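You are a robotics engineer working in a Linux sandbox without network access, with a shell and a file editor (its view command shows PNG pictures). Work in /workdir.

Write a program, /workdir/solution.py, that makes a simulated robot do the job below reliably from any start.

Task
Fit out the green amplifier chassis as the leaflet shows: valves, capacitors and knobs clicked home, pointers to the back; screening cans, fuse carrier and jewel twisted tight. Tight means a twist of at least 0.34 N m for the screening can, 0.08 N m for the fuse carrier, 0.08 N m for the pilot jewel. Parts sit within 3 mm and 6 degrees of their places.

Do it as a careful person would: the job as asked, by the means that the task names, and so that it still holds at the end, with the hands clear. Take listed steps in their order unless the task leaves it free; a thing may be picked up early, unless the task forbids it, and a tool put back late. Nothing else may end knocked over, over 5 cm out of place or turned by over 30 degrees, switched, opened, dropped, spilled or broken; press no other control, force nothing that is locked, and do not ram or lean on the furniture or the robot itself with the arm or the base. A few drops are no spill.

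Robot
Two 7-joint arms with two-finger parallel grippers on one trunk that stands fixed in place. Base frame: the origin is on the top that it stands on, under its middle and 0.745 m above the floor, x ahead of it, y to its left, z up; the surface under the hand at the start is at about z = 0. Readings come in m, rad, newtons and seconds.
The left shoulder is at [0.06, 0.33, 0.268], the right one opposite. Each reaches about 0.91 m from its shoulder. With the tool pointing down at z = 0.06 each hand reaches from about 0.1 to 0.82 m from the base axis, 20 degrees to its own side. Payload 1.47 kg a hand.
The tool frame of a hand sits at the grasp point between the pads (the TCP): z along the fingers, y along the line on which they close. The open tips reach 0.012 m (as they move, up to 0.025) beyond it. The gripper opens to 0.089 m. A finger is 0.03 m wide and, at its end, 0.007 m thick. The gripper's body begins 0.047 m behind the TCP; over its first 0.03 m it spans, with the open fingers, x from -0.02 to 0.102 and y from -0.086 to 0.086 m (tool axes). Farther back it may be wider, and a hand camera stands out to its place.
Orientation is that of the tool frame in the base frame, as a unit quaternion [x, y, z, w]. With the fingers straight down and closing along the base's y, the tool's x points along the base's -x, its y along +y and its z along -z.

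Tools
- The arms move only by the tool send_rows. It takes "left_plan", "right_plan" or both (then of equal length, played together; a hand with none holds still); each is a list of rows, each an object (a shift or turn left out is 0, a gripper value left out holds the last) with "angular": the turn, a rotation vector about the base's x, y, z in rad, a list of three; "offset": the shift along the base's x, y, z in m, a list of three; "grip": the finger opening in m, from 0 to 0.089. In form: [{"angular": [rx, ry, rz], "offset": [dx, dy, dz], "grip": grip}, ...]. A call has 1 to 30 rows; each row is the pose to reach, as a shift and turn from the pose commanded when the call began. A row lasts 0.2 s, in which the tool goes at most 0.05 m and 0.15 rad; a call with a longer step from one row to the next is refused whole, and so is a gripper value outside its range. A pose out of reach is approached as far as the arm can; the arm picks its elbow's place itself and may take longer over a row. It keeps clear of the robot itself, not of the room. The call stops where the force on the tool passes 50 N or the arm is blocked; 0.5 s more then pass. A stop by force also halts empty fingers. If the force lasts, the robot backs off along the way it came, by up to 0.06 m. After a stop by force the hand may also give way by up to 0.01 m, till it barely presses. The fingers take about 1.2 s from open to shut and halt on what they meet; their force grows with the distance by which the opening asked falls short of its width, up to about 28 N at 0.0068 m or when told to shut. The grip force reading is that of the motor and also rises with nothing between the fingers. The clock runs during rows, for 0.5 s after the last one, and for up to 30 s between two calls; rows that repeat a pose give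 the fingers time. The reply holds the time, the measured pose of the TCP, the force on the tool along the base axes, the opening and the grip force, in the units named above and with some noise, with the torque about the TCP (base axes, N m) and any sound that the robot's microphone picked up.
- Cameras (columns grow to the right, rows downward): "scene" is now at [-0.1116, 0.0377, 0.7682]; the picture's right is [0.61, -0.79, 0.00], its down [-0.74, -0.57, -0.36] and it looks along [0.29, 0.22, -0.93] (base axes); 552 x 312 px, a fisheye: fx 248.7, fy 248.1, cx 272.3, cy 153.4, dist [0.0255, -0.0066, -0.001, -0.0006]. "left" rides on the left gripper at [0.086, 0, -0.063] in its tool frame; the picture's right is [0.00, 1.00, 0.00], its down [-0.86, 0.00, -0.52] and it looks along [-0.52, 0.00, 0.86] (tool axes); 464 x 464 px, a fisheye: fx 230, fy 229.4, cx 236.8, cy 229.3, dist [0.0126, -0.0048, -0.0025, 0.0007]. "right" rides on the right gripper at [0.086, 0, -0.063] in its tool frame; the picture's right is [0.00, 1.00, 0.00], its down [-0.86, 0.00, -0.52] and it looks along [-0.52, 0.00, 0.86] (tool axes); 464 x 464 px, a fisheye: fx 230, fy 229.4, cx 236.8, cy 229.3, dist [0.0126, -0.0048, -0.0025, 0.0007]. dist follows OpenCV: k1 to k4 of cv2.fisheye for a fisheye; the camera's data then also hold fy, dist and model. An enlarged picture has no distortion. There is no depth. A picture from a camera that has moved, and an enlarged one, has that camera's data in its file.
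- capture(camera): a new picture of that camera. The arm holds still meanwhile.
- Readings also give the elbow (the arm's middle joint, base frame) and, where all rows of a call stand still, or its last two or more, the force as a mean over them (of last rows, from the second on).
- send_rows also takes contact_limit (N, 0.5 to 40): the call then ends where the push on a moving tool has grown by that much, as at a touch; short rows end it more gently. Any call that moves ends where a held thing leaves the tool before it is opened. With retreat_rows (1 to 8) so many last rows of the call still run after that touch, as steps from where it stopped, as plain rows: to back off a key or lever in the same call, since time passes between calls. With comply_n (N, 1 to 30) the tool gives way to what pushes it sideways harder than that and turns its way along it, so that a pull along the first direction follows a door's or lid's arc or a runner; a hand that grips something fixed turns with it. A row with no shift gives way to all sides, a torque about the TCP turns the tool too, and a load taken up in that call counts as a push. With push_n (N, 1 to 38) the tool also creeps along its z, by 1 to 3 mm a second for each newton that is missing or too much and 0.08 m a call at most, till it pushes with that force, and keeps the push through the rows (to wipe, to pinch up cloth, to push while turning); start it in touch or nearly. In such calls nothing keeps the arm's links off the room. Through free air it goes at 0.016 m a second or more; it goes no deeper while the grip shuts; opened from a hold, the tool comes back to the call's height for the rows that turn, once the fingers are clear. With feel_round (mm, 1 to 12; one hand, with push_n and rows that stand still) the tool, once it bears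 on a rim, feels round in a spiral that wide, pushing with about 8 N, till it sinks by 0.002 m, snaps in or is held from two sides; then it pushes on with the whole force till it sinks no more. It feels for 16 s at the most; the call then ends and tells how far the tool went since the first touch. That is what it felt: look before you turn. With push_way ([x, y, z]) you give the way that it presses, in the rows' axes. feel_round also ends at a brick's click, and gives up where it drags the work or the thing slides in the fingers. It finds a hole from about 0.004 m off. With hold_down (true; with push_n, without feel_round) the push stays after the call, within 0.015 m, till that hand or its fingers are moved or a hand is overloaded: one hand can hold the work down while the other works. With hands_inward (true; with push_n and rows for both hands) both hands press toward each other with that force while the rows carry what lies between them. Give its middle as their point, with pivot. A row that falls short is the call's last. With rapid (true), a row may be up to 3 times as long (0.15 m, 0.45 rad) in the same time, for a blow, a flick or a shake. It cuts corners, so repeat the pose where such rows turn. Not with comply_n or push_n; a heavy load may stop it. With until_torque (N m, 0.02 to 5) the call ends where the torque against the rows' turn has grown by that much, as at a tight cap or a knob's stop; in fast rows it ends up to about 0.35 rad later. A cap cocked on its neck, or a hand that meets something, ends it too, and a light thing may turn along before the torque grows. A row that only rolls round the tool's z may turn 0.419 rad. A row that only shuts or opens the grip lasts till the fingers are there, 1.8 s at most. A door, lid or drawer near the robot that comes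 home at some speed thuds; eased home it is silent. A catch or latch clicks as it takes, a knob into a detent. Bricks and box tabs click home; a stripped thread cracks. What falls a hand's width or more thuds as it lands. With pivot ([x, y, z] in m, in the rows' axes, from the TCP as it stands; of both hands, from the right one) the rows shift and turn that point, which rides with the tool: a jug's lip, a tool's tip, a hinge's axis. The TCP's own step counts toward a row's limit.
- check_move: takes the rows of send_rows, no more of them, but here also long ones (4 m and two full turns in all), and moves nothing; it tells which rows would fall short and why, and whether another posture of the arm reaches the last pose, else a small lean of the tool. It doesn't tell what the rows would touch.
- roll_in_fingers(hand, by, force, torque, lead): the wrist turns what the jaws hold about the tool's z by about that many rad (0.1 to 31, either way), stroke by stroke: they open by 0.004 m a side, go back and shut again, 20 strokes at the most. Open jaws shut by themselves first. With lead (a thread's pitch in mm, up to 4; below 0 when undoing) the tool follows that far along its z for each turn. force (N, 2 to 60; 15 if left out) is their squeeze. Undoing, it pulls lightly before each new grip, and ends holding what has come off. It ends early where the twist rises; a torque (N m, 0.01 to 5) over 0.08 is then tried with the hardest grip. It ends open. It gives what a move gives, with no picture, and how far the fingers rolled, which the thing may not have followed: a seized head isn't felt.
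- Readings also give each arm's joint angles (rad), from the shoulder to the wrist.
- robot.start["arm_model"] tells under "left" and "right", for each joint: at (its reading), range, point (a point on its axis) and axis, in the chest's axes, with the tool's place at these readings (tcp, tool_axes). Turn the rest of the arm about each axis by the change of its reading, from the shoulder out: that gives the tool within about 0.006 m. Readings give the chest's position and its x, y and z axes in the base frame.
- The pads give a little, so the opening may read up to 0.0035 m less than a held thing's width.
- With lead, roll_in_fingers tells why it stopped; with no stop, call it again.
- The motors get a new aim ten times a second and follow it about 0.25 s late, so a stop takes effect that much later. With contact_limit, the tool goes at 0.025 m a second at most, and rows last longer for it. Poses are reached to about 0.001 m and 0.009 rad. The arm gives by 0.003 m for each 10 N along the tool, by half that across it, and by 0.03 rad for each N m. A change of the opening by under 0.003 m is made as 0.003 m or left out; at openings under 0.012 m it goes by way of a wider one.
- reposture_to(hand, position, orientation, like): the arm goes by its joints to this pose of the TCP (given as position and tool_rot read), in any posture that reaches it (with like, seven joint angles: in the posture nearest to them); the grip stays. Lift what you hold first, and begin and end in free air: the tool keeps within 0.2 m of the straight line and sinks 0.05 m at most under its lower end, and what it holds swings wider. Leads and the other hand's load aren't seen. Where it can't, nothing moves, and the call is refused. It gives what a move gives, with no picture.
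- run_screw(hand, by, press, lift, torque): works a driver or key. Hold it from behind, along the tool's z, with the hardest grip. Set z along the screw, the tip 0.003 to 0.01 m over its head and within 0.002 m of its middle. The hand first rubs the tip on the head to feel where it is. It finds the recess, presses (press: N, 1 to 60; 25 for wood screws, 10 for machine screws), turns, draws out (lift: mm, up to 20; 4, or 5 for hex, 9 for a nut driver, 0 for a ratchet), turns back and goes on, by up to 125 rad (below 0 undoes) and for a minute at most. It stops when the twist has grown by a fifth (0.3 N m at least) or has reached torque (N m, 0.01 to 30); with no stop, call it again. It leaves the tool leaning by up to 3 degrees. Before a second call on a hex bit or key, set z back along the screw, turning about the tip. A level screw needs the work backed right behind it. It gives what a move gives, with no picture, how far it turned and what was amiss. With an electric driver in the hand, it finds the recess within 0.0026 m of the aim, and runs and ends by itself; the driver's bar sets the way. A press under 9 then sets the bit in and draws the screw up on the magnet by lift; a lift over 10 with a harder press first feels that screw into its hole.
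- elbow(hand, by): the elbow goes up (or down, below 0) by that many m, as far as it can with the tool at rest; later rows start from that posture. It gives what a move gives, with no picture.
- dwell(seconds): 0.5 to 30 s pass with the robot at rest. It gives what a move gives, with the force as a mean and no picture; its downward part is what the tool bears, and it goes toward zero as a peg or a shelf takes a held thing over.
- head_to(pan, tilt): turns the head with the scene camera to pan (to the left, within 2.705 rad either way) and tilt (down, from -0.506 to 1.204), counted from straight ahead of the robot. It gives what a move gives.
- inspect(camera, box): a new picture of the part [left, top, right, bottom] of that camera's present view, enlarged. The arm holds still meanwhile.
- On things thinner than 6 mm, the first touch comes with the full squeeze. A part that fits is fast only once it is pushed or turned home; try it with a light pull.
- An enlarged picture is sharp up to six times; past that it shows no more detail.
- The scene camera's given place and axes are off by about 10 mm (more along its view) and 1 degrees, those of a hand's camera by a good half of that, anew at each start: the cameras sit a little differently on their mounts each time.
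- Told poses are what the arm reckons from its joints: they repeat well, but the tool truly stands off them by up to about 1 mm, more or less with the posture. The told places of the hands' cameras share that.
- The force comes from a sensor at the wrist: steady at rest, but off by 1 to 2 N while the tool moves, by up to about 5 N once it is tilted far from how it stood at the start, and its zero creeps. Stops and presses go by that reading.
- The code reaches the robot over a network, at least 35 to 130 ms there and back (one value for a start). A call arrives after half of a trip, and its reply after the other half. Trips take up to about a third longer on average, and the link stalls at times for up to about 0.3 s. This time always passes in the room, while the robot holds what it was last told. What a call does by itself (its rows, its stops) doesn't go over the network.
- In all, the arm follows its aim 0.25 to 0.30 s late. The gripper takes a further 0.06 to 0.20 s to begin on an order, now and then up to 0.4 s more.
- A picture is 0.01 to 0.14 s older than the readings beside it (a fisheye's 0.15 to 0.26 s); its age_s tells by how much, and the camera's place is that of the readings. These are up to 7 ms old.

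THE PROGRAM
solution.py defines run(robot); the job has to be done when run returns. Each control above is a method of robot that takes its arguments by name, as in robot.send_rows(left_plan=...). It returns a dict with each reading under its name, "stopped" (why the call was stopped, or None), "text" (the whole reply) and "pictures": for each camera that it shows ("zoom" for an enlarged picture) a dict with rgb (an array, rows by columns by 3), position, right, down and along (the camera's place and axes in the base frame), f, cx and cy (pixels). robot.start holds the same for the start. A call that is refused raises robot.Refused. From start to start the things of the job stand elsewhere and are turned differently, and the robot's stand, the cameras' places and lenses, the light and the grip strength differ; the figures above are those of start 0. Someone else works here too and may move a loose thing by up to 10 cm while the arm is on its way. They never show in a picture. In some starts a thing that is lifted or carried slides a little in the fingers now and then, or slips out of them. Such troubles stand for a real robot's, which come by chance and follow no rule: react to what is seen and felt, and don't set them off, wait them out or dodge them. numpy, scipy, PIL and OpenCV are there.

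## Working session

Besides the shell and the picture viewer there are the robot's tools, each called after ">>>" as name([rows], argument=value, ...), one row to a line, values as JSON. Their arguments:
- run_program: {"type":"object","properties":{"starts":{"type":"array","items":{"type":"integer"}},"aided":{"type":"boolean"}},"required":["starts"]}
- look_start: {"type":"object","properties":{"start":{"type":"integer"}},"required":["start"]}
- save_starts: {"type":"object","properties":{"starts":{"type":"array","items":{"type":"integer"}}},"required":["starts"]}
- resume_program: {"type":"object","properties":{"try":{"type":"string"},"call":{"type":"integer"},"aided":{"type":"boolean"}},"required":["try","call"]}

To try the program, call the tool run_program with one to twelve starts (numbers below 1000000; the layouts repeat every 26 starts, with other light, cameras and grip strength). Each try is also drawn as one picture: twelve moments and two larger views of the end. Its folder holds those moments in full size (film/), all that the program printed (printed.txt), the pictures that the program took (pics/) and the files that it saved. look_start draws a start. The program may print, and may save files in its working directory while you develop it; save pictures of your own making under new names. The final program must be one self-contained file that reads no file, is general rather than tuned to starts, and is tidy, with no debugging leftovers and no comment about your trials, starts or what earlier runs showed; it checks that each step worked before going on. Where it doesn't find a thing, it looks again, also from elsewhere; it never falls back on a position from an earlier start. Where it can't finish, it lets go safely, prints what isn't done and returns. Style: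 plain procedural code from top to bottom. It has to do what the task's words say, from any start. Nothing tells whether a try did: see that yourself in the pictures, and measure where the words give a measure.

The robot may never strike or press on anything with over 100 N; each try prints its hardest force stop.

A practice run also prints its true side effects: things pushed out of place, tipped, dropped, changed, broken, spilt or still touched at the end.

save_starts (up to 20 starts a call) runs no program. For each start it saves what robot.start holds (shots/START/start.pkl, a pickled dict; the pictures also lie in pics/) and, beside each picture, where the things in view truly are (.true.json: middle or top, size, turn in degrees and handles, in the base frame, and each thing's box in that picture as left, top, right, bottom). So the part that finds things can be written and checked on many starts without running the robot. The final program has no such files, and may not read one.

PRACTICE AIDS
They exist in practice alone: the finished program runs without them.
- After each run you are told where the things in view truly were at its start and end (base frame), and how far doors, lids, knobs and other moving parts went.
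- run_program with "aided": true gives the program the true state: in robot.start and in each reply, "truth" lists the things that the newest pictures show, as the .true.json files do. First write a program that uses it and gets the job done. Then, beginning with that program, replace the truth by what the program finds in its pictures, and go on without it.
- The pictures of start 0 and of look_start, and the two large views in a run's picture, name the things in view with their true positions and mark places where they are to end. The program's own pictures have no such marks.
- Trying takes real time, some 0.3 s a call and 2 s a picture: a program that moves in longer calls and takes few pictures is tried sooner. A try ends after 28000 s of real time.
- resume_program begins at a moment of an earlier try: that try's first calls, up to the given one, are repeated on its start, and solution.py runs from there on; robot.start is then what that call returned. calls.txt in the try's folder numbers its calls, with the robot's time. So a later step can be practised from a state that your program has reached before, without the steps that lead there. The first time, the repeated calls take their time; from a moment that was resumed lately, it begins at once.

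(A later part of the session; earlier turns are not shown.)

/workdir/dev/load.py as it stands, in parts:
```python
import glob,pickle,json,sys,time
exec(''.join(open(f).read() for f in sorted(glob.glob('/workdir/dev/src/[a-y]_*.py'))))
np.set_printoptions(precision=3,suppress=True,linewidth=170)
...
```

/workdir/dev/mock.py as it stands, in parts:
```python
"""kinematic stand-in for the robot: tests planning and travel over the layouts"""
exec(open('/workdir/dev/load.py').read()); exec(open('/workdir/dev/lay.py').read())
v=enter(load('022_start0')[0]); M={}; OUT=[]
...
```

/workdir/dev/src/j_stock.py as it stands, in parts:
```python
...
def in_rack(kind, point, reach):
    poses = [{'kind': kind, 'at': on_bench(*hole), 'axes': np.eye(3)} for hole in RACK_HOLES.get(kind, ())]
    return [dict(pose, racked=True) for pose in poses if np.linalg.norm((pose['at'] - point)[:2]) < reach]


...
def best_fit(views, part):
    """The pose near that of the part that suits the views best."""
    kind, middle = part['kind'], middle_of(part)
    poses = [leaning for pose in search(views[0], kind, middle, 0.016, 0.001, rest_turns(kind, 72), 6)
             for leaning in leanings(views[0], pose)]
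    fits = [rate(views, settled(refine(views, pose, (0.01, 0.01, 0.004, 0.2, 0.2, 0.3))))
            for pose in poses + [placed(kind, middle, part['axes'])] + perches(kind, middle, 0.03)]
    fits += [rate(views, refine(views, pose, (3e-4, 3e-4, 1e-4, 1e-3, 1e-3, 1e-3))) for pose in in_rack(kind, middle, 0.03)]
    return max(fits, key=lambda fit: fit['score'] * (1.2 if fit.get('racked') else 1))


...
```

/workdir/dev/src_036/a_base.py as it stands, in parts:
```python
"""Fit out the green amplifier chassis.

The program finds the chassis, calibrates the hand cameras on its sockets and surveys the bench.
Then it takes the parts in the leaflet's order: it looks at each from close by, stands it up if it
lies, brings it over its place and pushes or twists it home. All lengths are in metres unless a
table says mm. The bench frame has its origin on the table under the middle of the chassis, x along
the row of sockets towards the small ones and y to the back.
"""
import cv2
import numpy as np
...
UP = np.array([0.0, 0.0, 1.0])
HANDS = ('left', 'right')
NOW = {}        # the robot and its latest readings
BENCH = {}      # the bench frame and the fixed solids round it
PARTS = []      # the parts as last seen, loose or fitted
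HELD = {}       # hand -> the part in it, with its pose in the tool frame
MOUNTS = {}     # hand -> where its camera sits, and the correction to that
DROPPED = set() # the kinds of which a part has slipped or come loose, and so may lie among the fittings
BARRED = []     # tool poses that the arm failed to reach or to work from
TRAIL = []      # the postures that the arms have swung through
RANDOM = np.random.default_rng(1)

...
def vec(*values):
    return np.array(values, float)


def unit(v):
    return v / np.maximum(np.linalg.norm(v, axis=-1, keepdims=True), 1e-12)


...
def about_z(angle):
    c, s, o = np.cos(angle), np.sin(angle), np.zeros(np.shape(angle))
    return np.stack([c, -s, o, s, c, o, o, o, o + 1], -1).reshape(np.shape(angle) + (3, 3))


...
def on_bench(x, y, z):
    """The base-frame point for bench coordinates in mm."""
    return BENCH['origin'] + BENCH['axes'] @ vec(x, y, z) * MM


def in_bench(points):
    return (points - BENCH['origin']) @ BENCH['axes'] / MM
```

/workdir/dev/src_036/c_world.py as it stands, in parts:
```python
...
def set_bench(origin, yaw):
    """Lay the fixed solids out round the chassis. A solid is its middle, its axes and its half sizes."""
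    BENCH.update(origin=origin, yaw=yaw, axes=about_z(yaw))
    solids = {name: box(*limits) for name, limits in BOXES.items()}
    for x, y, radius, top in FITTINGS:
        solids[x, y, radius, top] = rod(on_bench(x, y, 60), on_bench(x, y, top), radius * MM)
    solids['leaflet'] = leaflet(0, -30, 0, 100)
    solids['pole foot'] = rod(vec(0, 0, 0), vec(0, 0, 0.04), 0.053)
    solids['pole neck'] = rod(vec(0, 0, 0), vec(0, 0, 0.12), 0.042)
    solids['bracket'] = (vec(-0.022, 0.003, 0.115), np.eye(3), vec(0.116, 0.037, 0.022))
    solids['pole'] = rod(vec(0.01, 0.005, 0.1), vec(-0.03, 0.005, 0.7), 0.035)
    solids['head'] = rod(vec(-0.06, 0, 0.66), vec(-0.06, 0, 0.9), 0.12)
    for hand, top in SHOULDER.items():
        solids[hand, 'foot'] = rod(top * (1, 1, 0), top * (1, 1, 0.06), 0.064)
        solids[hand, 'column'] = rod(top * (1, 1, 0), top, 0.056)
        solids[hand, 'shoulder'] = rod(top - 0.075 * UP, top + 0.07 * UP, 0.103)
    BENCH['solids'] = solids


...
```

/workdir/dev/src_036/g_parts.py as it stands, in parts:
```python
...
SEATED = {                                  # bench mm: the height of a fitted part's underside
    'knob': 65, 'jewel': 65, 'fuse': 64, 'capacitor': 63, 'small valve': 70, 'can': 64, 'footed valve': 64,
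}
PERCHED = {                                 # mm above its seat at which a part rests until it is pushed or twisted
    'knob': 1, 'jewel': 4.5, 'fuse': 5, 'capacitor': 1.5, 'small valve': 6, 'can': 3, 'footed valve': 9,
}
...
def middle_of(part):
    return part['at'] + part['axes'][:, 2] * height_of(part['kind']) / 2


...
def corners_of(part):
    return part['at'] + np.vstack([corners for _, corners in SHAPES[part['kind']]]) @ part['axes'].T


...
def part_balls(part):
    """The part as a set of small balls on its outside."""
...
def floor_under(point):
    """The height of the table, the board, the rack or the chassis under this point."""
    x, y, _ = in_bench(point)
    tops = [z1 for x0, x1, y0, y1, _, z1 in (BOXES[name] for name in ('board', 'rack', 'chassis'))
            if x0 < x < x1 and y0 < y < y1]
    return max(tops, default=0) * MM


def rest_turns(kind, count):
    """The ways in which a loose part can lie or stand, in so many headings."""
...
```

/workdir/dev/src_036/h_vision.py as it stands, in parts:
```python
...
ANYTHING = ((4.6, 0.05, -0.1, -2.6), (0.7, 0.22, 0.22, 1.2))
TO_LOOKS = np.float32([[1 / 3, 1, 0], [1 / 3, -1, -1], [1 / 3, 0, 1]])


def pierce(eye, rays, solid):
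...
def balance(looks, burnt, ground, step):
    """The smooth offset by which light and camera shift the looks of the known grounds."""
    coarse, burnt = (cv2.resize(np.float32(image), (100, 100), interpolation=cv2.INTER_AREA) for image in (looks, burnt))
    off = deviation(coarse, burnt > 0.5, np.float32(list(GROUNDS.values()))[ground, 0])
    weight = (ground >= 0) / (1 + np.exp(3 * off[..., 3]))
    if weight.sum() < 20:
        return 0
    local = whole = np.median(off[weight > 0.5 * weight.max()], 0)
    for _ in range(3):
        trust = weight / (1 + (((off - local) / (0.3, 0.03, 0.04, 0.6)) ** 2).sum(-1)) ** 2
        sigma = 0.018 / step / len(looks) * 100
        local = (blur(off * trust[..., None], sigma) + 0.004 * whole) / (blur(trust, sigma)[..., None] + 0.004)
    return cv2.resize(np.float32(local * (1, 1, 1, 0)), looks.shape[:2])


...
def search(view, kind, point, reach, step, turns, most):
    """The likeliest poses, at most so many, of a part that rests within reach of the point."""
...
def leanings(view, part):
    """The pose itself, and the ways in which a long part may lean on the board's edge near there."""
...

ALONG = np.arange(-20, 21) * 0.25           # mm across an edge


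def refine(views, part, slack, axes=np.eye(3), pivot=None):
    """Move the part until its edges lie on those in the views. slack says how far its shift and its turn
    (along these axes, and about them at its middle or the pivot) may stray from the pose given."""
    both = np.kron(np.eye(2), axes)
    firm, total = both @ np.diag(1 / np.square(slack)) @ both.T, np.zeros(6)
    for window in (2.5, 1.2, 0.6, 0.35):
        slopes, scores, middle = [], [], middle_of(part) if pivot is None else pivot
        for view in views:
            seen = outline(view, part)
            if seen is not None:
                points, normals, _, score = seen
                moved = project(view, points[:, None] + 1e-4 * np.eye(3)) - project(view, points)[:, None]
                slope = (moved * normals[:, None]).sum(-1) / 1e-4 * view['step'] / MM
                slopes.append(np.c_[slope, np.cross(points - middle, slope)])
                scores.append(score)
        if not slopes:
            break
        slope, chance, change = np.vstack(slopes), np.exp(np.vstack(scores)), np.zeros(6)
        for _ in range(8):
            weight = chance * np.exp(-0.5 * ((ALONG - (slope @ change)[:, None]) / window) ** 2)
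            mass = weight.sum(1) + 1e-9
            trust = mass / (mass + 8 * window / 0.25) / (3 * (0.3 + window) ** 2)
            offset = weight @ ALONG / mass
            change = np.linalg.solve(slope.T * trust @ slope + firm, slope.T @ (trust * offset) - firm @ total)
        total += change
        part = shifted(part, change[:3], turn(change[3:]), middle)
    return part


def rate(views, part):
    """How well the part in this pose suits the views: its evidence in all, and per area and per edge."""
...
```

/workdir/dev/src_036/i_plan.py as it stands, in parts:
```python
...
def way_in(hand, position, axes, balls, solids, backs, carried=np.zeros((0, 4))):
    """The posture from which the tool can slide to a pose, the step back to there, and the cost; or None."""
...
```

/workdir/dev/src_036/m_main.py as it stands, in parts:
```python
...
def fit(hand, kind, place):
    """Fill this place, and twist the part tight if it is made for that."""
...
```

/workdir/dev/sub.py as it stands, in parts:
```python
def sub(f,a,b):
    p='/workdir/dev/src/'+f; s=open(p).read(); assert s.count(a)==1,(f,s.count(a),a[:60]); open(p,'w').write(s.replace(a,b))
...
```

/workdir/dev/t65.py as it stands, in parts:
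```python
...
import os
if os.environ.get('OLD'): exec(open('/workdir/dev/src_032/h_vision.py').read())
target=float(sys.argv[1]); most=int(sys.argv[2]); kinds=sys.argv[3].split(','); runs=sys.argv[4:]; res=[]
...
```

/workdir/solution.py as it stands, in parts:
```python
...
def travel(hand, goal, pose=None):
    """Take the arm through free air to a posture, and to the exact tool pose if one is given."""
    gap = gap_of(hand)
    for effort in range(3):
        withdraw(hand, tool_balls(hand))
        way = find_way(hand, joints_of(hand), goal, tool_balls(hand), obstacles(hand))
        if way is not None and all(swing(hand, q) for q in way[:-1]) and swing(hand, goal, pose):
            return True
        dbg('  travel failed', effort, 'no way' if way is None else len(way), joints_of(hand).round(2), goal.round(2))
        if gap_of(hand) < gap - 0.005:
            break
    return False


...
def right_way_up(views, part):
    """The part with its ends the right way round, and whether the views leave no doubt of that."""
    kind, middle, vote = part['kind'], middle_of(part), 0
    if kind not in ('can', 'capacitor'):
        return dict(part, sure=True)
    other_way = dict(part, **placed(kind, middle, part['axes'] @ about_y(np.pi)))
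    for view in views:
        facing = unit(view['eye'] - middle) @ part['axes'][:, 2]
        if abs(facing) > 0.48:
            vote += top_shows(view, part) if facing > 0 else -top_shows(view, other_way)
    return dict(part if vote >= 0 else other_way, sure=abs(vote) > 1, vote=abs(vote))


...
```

```bash
cd /workdir; python3 - <<'E'
exec(open('/workdir/dev/sub.py').read())
sub('j_stock.py','''    """The pose near that of the part that suits the views best."""
    kind, middle = part['kind'], middle_of(part)
    poses = [leaning for pose in search(views[0], kind, middle, 0.016, 0.001, rest_turns(kind, 72), 6)
             for leaning in leanings(views[0], pose)]
''','''    """The pose near that of the part that suits the views best, sought in the first view and in the newest."""
    kind, middle = part['kind'], middle_of(part)
    poses = [leaning for view, most in zip(views[::max(1, len(views) - 1)], (6, 3))
             for pose in search(view, kind, middle, 0.016, 0.001, rest_turns(kind, 72), most)
             for leaning in leanings(view, pose)]
''')
sub('c_world.py','''    solids['head'] =''','''    solids['behind the pole'] = (vec(-0.4, 0, 0.45), np.eye(3), vec(0.32, 0.01, 0.45))      # no arm is to wrap round it
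    solids['head'] =''')
E
A=$(for s in $(seq 0 25); do echo -n "$s,0 "; done); B=$(for s in $(seq 0 25); do echo -n "$s,1,$((s+100)) "; done)
(OMP_NUM_THREADS=1 timeout 570 python3 dev/mock.py $A > /tmp/a.txt 2>&1 &  OMP_NUM_THREADS=1 timeout 570 python3 dev/mock.py $B > /tmp/b.txt 2>&1; wait); wc -l /tmp/a.txt /tmp/b.txt; cat /tmp/a.txt /tmp/b.txt | grep -E '<|!!|STUCK|NO|short|Error' | cut -c1-260
```

```text
  26 /tmp/a.txt
  26 /tmp/b.txt
  52 total
2 0 None 16s 87 |knF0|knF0|knF0|knrF0|je|fur~F60|caF45|caF52|smF0|smF0|smF0|caF45|caF60|carF45|foF0|foF52short|forF60
4 0 None 18s 103 |knrF0|knF0|knF0|knF0|je|fuF52|carF60|carF52|smF0|smF0|smF0|caF52|car~F45|caF60short<pick failed >r~F52|foF45|foF45|forF60
7 0 None 20s 100 |knrF0|knF0|knF0|knrF0|je|fuF60|carF60|car~F45|smF0|smF0|smF0|caF52|caF60~|car<t0><t1><t2>rF60|foF0|foF45|foF52~shortshort
9 0 None 17s 88 |knrF0|knF0|knF0|knrF0|je|fuF38|caF60|carF45|smF0|smF0|smF0|caF45|caF60|caF52short|foF60|foF45~|foF45
5 1 105 35s 99 |knF0|knF0|knrF0|knrF0|je|fuF30|caF45|carF37|smF0|smF0|smF0|caF45|caF45~|ca<NO PLAN 1 0><NO PLAN 1 0>!!FAILED [(array([ 38., 246.,  14.]), array([ 1. , -0.2,  0. ]))]|foF52|foF60|forF60
11 1 111 49s 79 |knF0|knF15|knF0|knF0|je|fuF52|caF52|car~F52|smF0|smF0|smF0|carshortF52|carF60|ca<NO PLAN 1 0><NO PLAN 1 0>!!FAILED [(array([118., 221.,  15.]), array([-0.7, -0.7,  0. ]))]|foF45|foF60~|foF45
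12 1 112 15s 86 |knF0|knF0|knF0|knF8|je|fuF45|caF0|caF45|smF0|smF0|smF0|caF45|carF52|carshortF52|foF45|foF45~|forF53
14 1 114 19s 101 |knr~shortF0|knF0|knF0|knr<t0><t1>F0|je|fuF45|caF60|carF37|smF0|smF0|smF0|caF0|caF60|carF52|foF45|foF45|forF60
20 1 120 16s 91 |knrF0|knF0|knF8|knrF0|je|fuF60|carF60|car~shortshortF45|smF0|smF0|smF0|caF45|caF60|caF45|foF52|foF60|foF38
21 1 121 23s 99 |knrF0|knF0|knF0|knF7|je|furF45|caF60|carF45|smF0|smF0|smF0|caF52|car<t0>F53|carF52|foF45|foF52|foF0
24 1 124 25s 82 |knF0|knF0|knF0|knF7|je|furF60|carF60|ca<NO PLAN 1 0><NO PLAN 1 0>!!FAILED [(array([-245.,  262.,   17.]), array([-0.9, -0.4,  0. ]))]|smF0|smF0|smF0|caF45|caF45|carF45|foF52|foF60|foF45~
25 1 125 20s 101 |knrF0|knF0|knF0|knrF0|je|fuF52|caF45|carF52|smF0|smF0|smF0|caF45|caF45~|car<t0>F0|foF60|foF52|forF60
```

```bash
cd /workdir; diff -r dev/src_036 dev/src | cut -c1-160; sed -e "s#/workdir/dev/src/#/workdir/dev/src_036/#" dev/load.py > /tmp/load_old.py; sed -e "s#/workdir/dev/load.py#/tmp/load_old.py#" dev/mock.py > /tmp/mock_old.py; (OMP_NUM_THREADS=1 timeout 400 python3 /tmp/mock_old.py 5,1,105 11,1,111 > /tmp/a2.txt 2>&1 & OMP_NUM_THREADS=1 timeout 400 python3 /tmp/mock_old.py 24,1,124 7,0 > /tmp/b2.txt 2>&1; wait); cat /tmp/a2.txt /tmp/b2.txt | cut -c1-260
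```

```text
diff -r dev/src_036/c_world.py dev/src/c_world.py
57a58
>     solids['behind the pole'] = (vec(-0.4, 0, 0.45), np.eye(3), vec(0.32, 0.01, 0.45))      # no arm is to wrap round it
diff -r dev/src_036/j_stock.py dev/src/j_stock.py
122c122
<     """The pose near that of the part that suits the views best."""
---
>     """The pose near that of the part that suits the views best, sought in the first view and in the newest."""
124,125c124,126
<     poses = [leaning for pose in search(views[0], kind, middle, 0.016, 0.001, rest_turns(kind, 72), 6)
<              for leaning in leanings(views[0], pose)]
---
>     poses = [leaning for view, most in zip(views[::max(1, len(views) - 1)], (6, 3))
>              for pose in search(view, kind, middle, 0.016, 0.001, rest_turns(kind, 72), most)
>              for leaning in leanings(view, pose)]
5 1 105 36s 90 |knF0|knF0|knrF0|knrF0|je|fuF30|caF45|carF37|smF0|smF0|smF0|caF45|caF45~|ca<NO PLAN 1 0><NO PLAN 1 0>!!FAILED [(array([ 38., 246.,  14.]), array([ 1. , -0.2,  0. ]))]|foF52|foF60|forF60
11 1 111 53s 78 |knF0|knF15|knF0|knF0|je|fuF52|caF52|car~F37|smF0|smF0|smF0|carshortF52|carF60|ca<NO PLAN 1 0><NO PLAN 1 0>!!FAILED [(array([118., 221.,  15.]), array([-0.7, -0.7,  0. ]))]|foF45|foF60~|foF45
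24 1 124 25s 87 |knF0|knF0|knF0|knF7|je|furF60|carF60|ca<NO PLAN 1 0><NO PLAN 1 0>!!FAILED [(array([-245.,  262.,   17.]), array([-0.9, -0.4,  0. ]))]|smF0|smF0|smF0|caF45|caF45|carF45|foF52|foF60|foF45~
7 0 None 24s 101 |knrF0|knF0|knF0|knrF0|je|fuF45|carF45|car~F52|smF0|smF0|smF0|caF52|caF60~|car<t0><t1><t2>rF60|foF0|foF45|foF52~shortshort
```

```bash
cd /workdir; python3 - <<'E'
exec(open('/workdir/dev/sub.py').read())
sub('a_base.py','''"""Fit out the green amplifier chassis.

The program finds the chassis, calibrates the hand cameras on its sockets and surveys the bench.
Then it takes the parts in the leaflet's order: it looks at each from close by, stands it up if it
lies, brings it over its place and pushes or twists it home. All lengths are in metres unless a
table says mm. The bench frame has its origin on the table under the middle of the chassis, x along
the row of sockets towards the small ones and y to the back.
"""''','''"""Fit out the green amplifier chassis.

The program finds the chassis and parks the right arm. It calibrates the left hand's camera on the
sockets, surveys the bench and looks at each part from close by. Then it takes the parts in the
leaflet's order: it puts a part down better if it cannot be fitted as it lies, brings it over its
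place and pushes or twists it home. All lengths are in metres unless a table says mm. The bench frame
has its origin on the table under the middle of the chassis, x along the row of sockets towards the
small ones and y to the back.
"""''')
sub('a_base.py','''NOW = {}        # the robot and its latest readings
BENCH = {}      # the bench frame and the fixed solids round it
PARTS = []      # the parts as last seen, loose or fitted
HELD = {}       # hand -> the part in it, with its pose in the tool frame
MOUNTS = {}     # hand -> where its camera sits, and the correction to that
DROPPED = set() # the kinds of which a part has slipped or come loose, and so may lie among the fittings
BARRED = []     # tool poses that the arm failed to reach or to work from
TRAIL = []      # the postures that the arms have swung through
''','''NOW = {}            # the robot and its latest readings
BENCH = {}          # the bench frame and the fixed solids round it
PARTS = []          # the parts as last seen, loose or fitted
HELD = {}           # hand -> the part in it, with its pose in the tool frame
MOUNTS = {}         # hand -> where its camera sits in the tool frame
DROPPED = set()     # the kinds of which a part has slipped or come loose, and so may lie among the fittings
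BARRED = []         # tool poses that the arm failed to reach or to work from
TRAIL = []          # the postures that the arms have swung through
''')
sub('c_world.py','''    solids['behind the pole'] = (vec(-0.4, 0, 0.45), np.eye(3), vec(0.32, 0.01, 0.45))      # no arm is to wrap round it
''','''    solids['no way round the pole'] = (vec(-0.4, 0, 0.45), np.eye(3), vec(0.32, 0.01, 0.45))
''')
sub('h_vision.py','''

ALONG = np.arange(-20, 21) * 0.25           # mm across an edge


def refine''','''

def refine''')
sub('h_vision.py','''TO_LOOKS = np.float32([[1 / 3, 1, 0], [1 / 3, -1, -1], [1 / 3, 0, 1]])
''','''TO_LOOKS = np.float32([[1 / 3, 1, 0], [1 / 3, -1, -1], [1 / 3, 0, 1]])
ALONG = np.arange(-20, 21) * 0.25           # mm across an edge
''')
E
cat > dev/final.py <<'E'
import glob,re,ast,sys
out=[]
for f in sorted(glob.glob('/workdir/dev/src/[a-y]_*.py')):
    lines=[l for l in open(f).read().split('\n') if not re.match(r'\s*(dbg\w*\(|R0 = )',l)]
    out.append('\n'.join(lines).strip('\n'))
s='\n\n\n'.join(out)+'\n'
for a,b in ((', vote=abs(vote))',')'),('for effort in range(3)','for _ in range(3)')):
    assert s.count(a)==1,a; s=s.replace(a,b)
assert 'dbg' not in s
ast.parse(s); open(sys.argv[1] if sys.argv[1:] else '/workdir/solution.py','w').write(s)
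E
python3 dev/final.py /tmp/final.py; wc /tmp/final.py; python3 -m pyflakes /tmp/final.py 2>&1 | head; awk 'length>120{print FILENAME":"NR": "length": "$0}' /tmp/final.py | cut -c12-200; grep -nEi 'trial|start [0-9]|run [0-9]|earlier|debug|TODO|open\(|truth|import ' /tmp/final.py
```

```text
  2196  14922 110968 /tmp/final.py
python3.13: No module named pyflakes
py:834: 124:     'knob': [(11.5, 0, 5.5), (6, 5.5, 21)], 'jewel': [(11.4, 0, 15), (8, 15, 23)], 'fuse': [(3.7, 0, 18), (11.7, 18, 31.3)],
py:1004: 121:     coarse, burnt = (cv2.resize(np.float32(image), (100, 100), interpolation=cv2.INTER_AREA) for image in (looks, burnt))
py:1260: 129:     cost = 8 / length + 0.008 * np.abs(grasp @ line / length - (low + 2 * high) / 3) + 0.01 * np.abs(beyond[:, 0] - 6 * abs(sin))
py:1322: 122:         way = way_in(hand, positions[k], axes[k], balls, solids, np.outer((0.03, 0.05, 0.08, 0.11), UP), part_balls(held))
py:1371: 123:         pitches.update({np.sign(lean) * np.pi / 2 - lean: 2} if abs(held['axes'][1, 2]) < 0.7 else {0: 2, 0.4: 2, -0.4: 2})
py:1399: 123:         backs = [0.07 * unit(UP + unit(along)), along, 0.07 * UP, along * (1, 1, 0.4), 0.045 * UP, along * (0.7, 0.7, 0.3)]
py:1524: 122:     poses = [{'kind': kind, 'at': on_bench(x, y, SEATED[kind] + PERCHED[kind]), 'axes': about_z(BENCH['yaw'] + np.pi / 2)}
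py:1547: 123:             and corners_of(pose)[:, 2].min() < floor_under(middle_of(pose)) + 0.02 and in_bench(middle_of(pose))[1] > -395]
py:1601: 124:     fits += [rate(views, refine(views, pose, (3e-4, 3e-4, 1e-4, 1e-3, 1e-3, 1e-3))) for pose in in_rack(kind, middle, 0.03)]
py:1637: 128:     return min(fit['colour'], 1.2) + 4 * fit['sharp'] - (4.3 if fit['kind'] == 'small valve' and not fit.get('racked') else 3.7)
py:2107: 122:     plans = [(found['cost'] - 1.5 * part.get('moves', 0), part, dict(found, fits=True)) for part, found in plans if found]
10:import cv2
11:import numpy as np
12:from scipy.optimize import least_squares
13:from scipy.sparse.csgraph import dijkstra
14:from scipy.spatial.transform import Rotation
```

```bash
cd /workdir; python3 - <<'E'
exec(open('/workdir/dev/sub.py').read())
sub('g_parts.py','''    'knob': [(11.5, 0, 5.5), (6, 5.5, 21)], 'jewel': [(11.4, 0, 15), (8, 15, 23)], 'fuse': [(3.7, 0, 18), (11.7, 18, 31.3)],
    'capacitor': [(17.5, 0, 70)], 'small valve': [(6.5, 0, 6), (10.5, 6, 56)], 'can': [(14.8, 0, 69.5)],
    'footed valve': [(10, 0, 12.5), (16.2, 12.5, 90)],
''','''    'knob': [(11.5, 0, 5.5), (6, 5.5, 21)],
    'jewel': [(11.4, 0, 15), (8, 15, 23)],
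    'fuse': [(3.7, 0, 18), (11.7, 18, 31.3)],
    'capacitor': [(17.5, 0, 70)],
    'small valve': [(6.5, 0, 6), (10.5, 6, 56)],
    'can': [(14.8, 0, 69.5)],
    'footed valve': [(10, 0, 12.5), (16.2, 12.5, 90)],
''')
sub('h_vision.py','''    coarse, burnt = (cv2.resize(np.float32(image), (100, 100), interpolation=cv2.INTER_AREA) for image in (looks, burnt))
''','''    coarse, burnt = (cv2.resize(np.float32(image), (100, 100), interpolation=cv2.INTER_AREA)
                     for image in (looks, burnt))
''')
sub('i_plan.py','''    cost = 8 / length + 0.008 * np.abs(grasp @ line / length - (low + 2 * high) / 3) + 0.01 * np.abs(beyond[:, 0] - 6 * abs(sin))
''','''    cost = (8 / length + 0.008 * np.abs(grasp @ line / length - (low + 2 * high) / 3)
            + 0.01 * np.abs(beyond[:, 0] - 6 * abs(sin)))
''')
sub('i_plan.py','''        way = way_in(hand, positions[k], axes[k], balls, solids, np.outer((0.03, 0.05, 0.08, 0.11), UP), part_balls(held))
''','''        backs = np.outer((0.03, 0.05, 0.08, 0.11), UP)
        way = way_in(hand, positions[k], axes[k], balls, solids, backs, part_balls(held))
''')
sub('i_plan.py','''        pitches.update({np.sign(lean) * np.pi / 2 - lean: 2} if abs(held['axes'][1, 2]) < 0.7 else {0: 2, 0.4: 2, -0.4: 2})
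''','''        by_its_ends = abs(held['axes'][1, 2]) >= 0.7
        pitches.update({0: 2, 0.4: 2, -0.4: 2} if by_its_ends else {np.sign(lean) * np.pi / 2 - lean: 2})
''')
sub('i_plan.py','''        backs = [0.07 * unit(UP + unit(along)), along, 0.07 * UP, along * (1, 1, 0.4), 0.045 * UP, along * (0.7, 0.7, 0.3)]
''','''        backs = [0.07 * unit(UP + unit(along)), along, 0.07 * UP, along * (1, 1, 0.4), 0.045 * UP,
                 along * (0.7, 0.7, 0.3)]
''')
sub('j_stock.py','''    poses = [{'kind': kind, 'at': on_bench(x, y, SEATED[kind] + PERCHED[kind]), 'axes': about_z(BENCH['yaw'] + np.pi / 2)}
''','''    axes = about_z(BENCH['yaw'] + np.pi / 2)
    poses = [{'kind': kind, 'at': on_bench(x, y, SEATED[kind] + PERCHED[kind]), 'axes': axes}
''')
sub('j_stock.py','''            and corners_of(pose)[:, 2].min() < floor_under(middle_of(pose)) + 0.02 and in_bench(middle_of(pose))[1] > -395]
''','''            and corners_of(pose)[:, 2].min() < floor_under(middle_of(pose)) + 0.02
            and in_bench(middle_of(pose))[1] > -395]
''')
sub('j_stock.py','''    fits += [rate(views, refine(views, pose, (3e-4, 3e-4, 1e-4, 1e-3, 1e-3, 1e-3))) for pose in in_rack(kind, middle, 0.03)]
''','''    fits += [rate(views, refine(views, pose, (3e-4, 3e-4, 1e-4, 1e-3, 1e-3, 1e-3)))
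             for pose in in_rack(kind, middle, 0.03)]
''')
sub('j_stock.py','''    return min(fit['colour'], 1.2) + 4 * fit['sharp'] - (4.3 if fit['kind'] == 'small valve' and not fit.get('racked') else 3.7)
''','''    plain_glass = fit['kind'] == 'small valve' and not fit.get('racked')
    return min(fit['colour'], 1.2) + 4 * fit['sharp'] - (4.3 if plain_glass else 3.7)
''')
sub('m_main.py','''    plans = [(found['cost'] - 1.5 * part.get('moves', 0), part, dict(found, fits=True)) for part, found in plans if found]
''','''    plans = [(found['cost'] - 1.5 * part.get('moves', 0), part, dict(found, fits=True))
             for part, found in plans if found]
''')
E
python3 dev/final.py /tmp/final.py; awk 'length>120{print NR": "length": "$0}' /tmp/final.py | cut -c1-200
python3 - <<'E'
import ast,builtins,re
src=open('/tmp/final.py').read(); t=ast.parse(src)
top={n.name for n in t.body if isinstance(n,ast.FunctionDef)}
for n in t.body:
    if isinstance(n,ast.Assign):
        for x in ast.walk(n.targets[0]):
            if isinstance(x,ast.Name): top.add(x.id)
    if isinstance(n,(ast.Import,ast.ImportFrom)): top|={a.asname or a.name for a in n.names}
loads=[x.id for x in ast.walk(t) if isinstance(x,ast.Name) and isinstance(x.ctx,ast.Load)]
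print('unused top:',[n for n in top if n not in loads])
for f in t.body:
    if isinstance(f,ast.FunctionDef):
        st={x.id for x in ast.walk(f) if isinstance(x,ast.Name) and isinstance(x.ctx,ast.Store)}|{a.arg for x in ast.walk(f) if isinstance(x,ast.arguments) for a in x.args+x.kwonlyargs+[y for y in (x.vararg,x.kwarg) if y]}|{x.name for x in ast.walk(f) if isinstance(x,(ast.FunctionDef,ast.ExceptHandler)) and x is not f and x.name}
        ld={x.id for x in ast.walk(f) if isinstance(x,ast.Name) and isinstance(x.ctx,ast.Load)}
        un=ld-st-top-set(dir(builtins)); uu=st-ld-{'_'}
        if un or uu: print(f.name,'undefined',un,'unused',uu)
E
(OMP_NUM_THREADS=1 timeout 200 python3 dev/mock.py 3,0 4,0 | cut -c1-200); sed -n '/^def screw_in/,/^def move_aside/p' /tmp/final.py
```

```text
unused top: []
plan_fit undefined set() unused {'width'}
3 0 None 14s 86 |knrF0|knF0|knF8|knF0|je|fuF45|caF60~|carF45|smF0|smF0|smF0|caF60|caF45|caF45|foF0|foF60|forF60
4 0 None 21s 103 |knrF0|knF0|knF0|knF0|je|fuF52|carF60|carF53|smF0|smF0|smF0|caF52|car~F45|caF60short<pick failed >r~F52|foF45|foF45|forF60
def screw_in(hand, part):
    """Roll the jewel or the fuse carrier in the fingers until the twist rises."""
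    if not any(grip_from_above(hand, part, np.arange(12) * np.pi / 6, 1.0) for _ in range(4)):
        return False
    tight = False
    for _ in range(5):
        reply = call('roll_in_fingers', hand=hand, by=8.0, lead=1.5, torque=0.12, force=15)
        tight = 'twist' in reply['text']
        if tight:
            break
    back_out(hand, 0.05 * UP)
    return tight


def roll(hand, angle, **options):
    """Turn the tool clockwise, seen from above. True if the twist reached the limit given."""
    rows = [{'angular': [0, 0, -0.125 * k]} for k in range(1, round(angle / 0.125) + 1)]
    return 'torque' in (send(hand, rows, **options)['stopped'] or '')


def twist_can(hand, part):
    """Turn the can clockwise, pressing it down at first, until the wrist feels more than the twist asked.
    The wrist springs back when it stops, so a short turn follows before the fingers open."""
    strokes = 0
    for _ in range(9):
        if not grip_from_above(hand, part, np.radians([45, 225, 35, 215, 55, 235]), 1.75):
            continue
        load, tight = NOW[hand + '_torque'][2] - NOW['idle torque'], False
        if strokes:
            tight = roll(hand, 1.25, until_torque=max(0.05, max(0.36, 0.4 - 0.01 * strokes) - load))
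            roll(hand, 0.5)
        else:
            roll(hand, 1.75, until_torque=0.45, push_n=5)
        set_grip(hand, 0.038)
        back_out(hand, 0.05 * UP)
        if tight:
            return True
        strokes += 1
    return False


# ---------------------------------------------------------------- the job

ORDER = ('knob', 'jewel', 'fuse', 'capacitor', 'small valve', 'can', 'footed valve')


def move_aside(hand, part, found):
```

```bash
cd /workdir; python3 dev/final.py; rm -rf dev/src_037; cp -r dev/src dev/src_037; cp solution.py dev/solution_037.py; md5sum solution.py; tail -25 solution.py
```

```text
3145fafd0667706d4f2ec11f7e086f90  solution.py


def name_of(kind, place):
    if kind == 'footed valve':
        return 'the brown-footed valve' if place == BROWN_SOCKET else 'a black-footed valve'
    return {'jewel': 'the pilot jewel', 'fuse': 'the fuse carrier', 'can': 'a screening can'}.get(kind, 'a ' + kind)


def run(robot):
    NOW.update(robot.start, robot=robot)
    note_mounts(robot.start['pictures'])
    hand = 'left'
    if not find_chassis():
        print('Nothing is done: the chassis was not found.')
        return
    take_turn(hand)
    if not (calibrate(hand) or calibrate(hand)):
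        print('Nothing is done: the sockets could not be measured.')
        return
    take_stock(hand, survey(hand, UP, (4, 2)))
    if any(missing(kind) > 0 for kind in PLACES):
        take_stock(hand, survey(hand, unit(on_bench(0, -500, 1000) - on_bench(0, 0, 0))))
    undone = fit_all(hand)
    travel(hand, PARKED[hand])
    print('Not done: ' + ', '.join(name_of(*step) for step in undone) if undone else 'All parts are fitted.')
```

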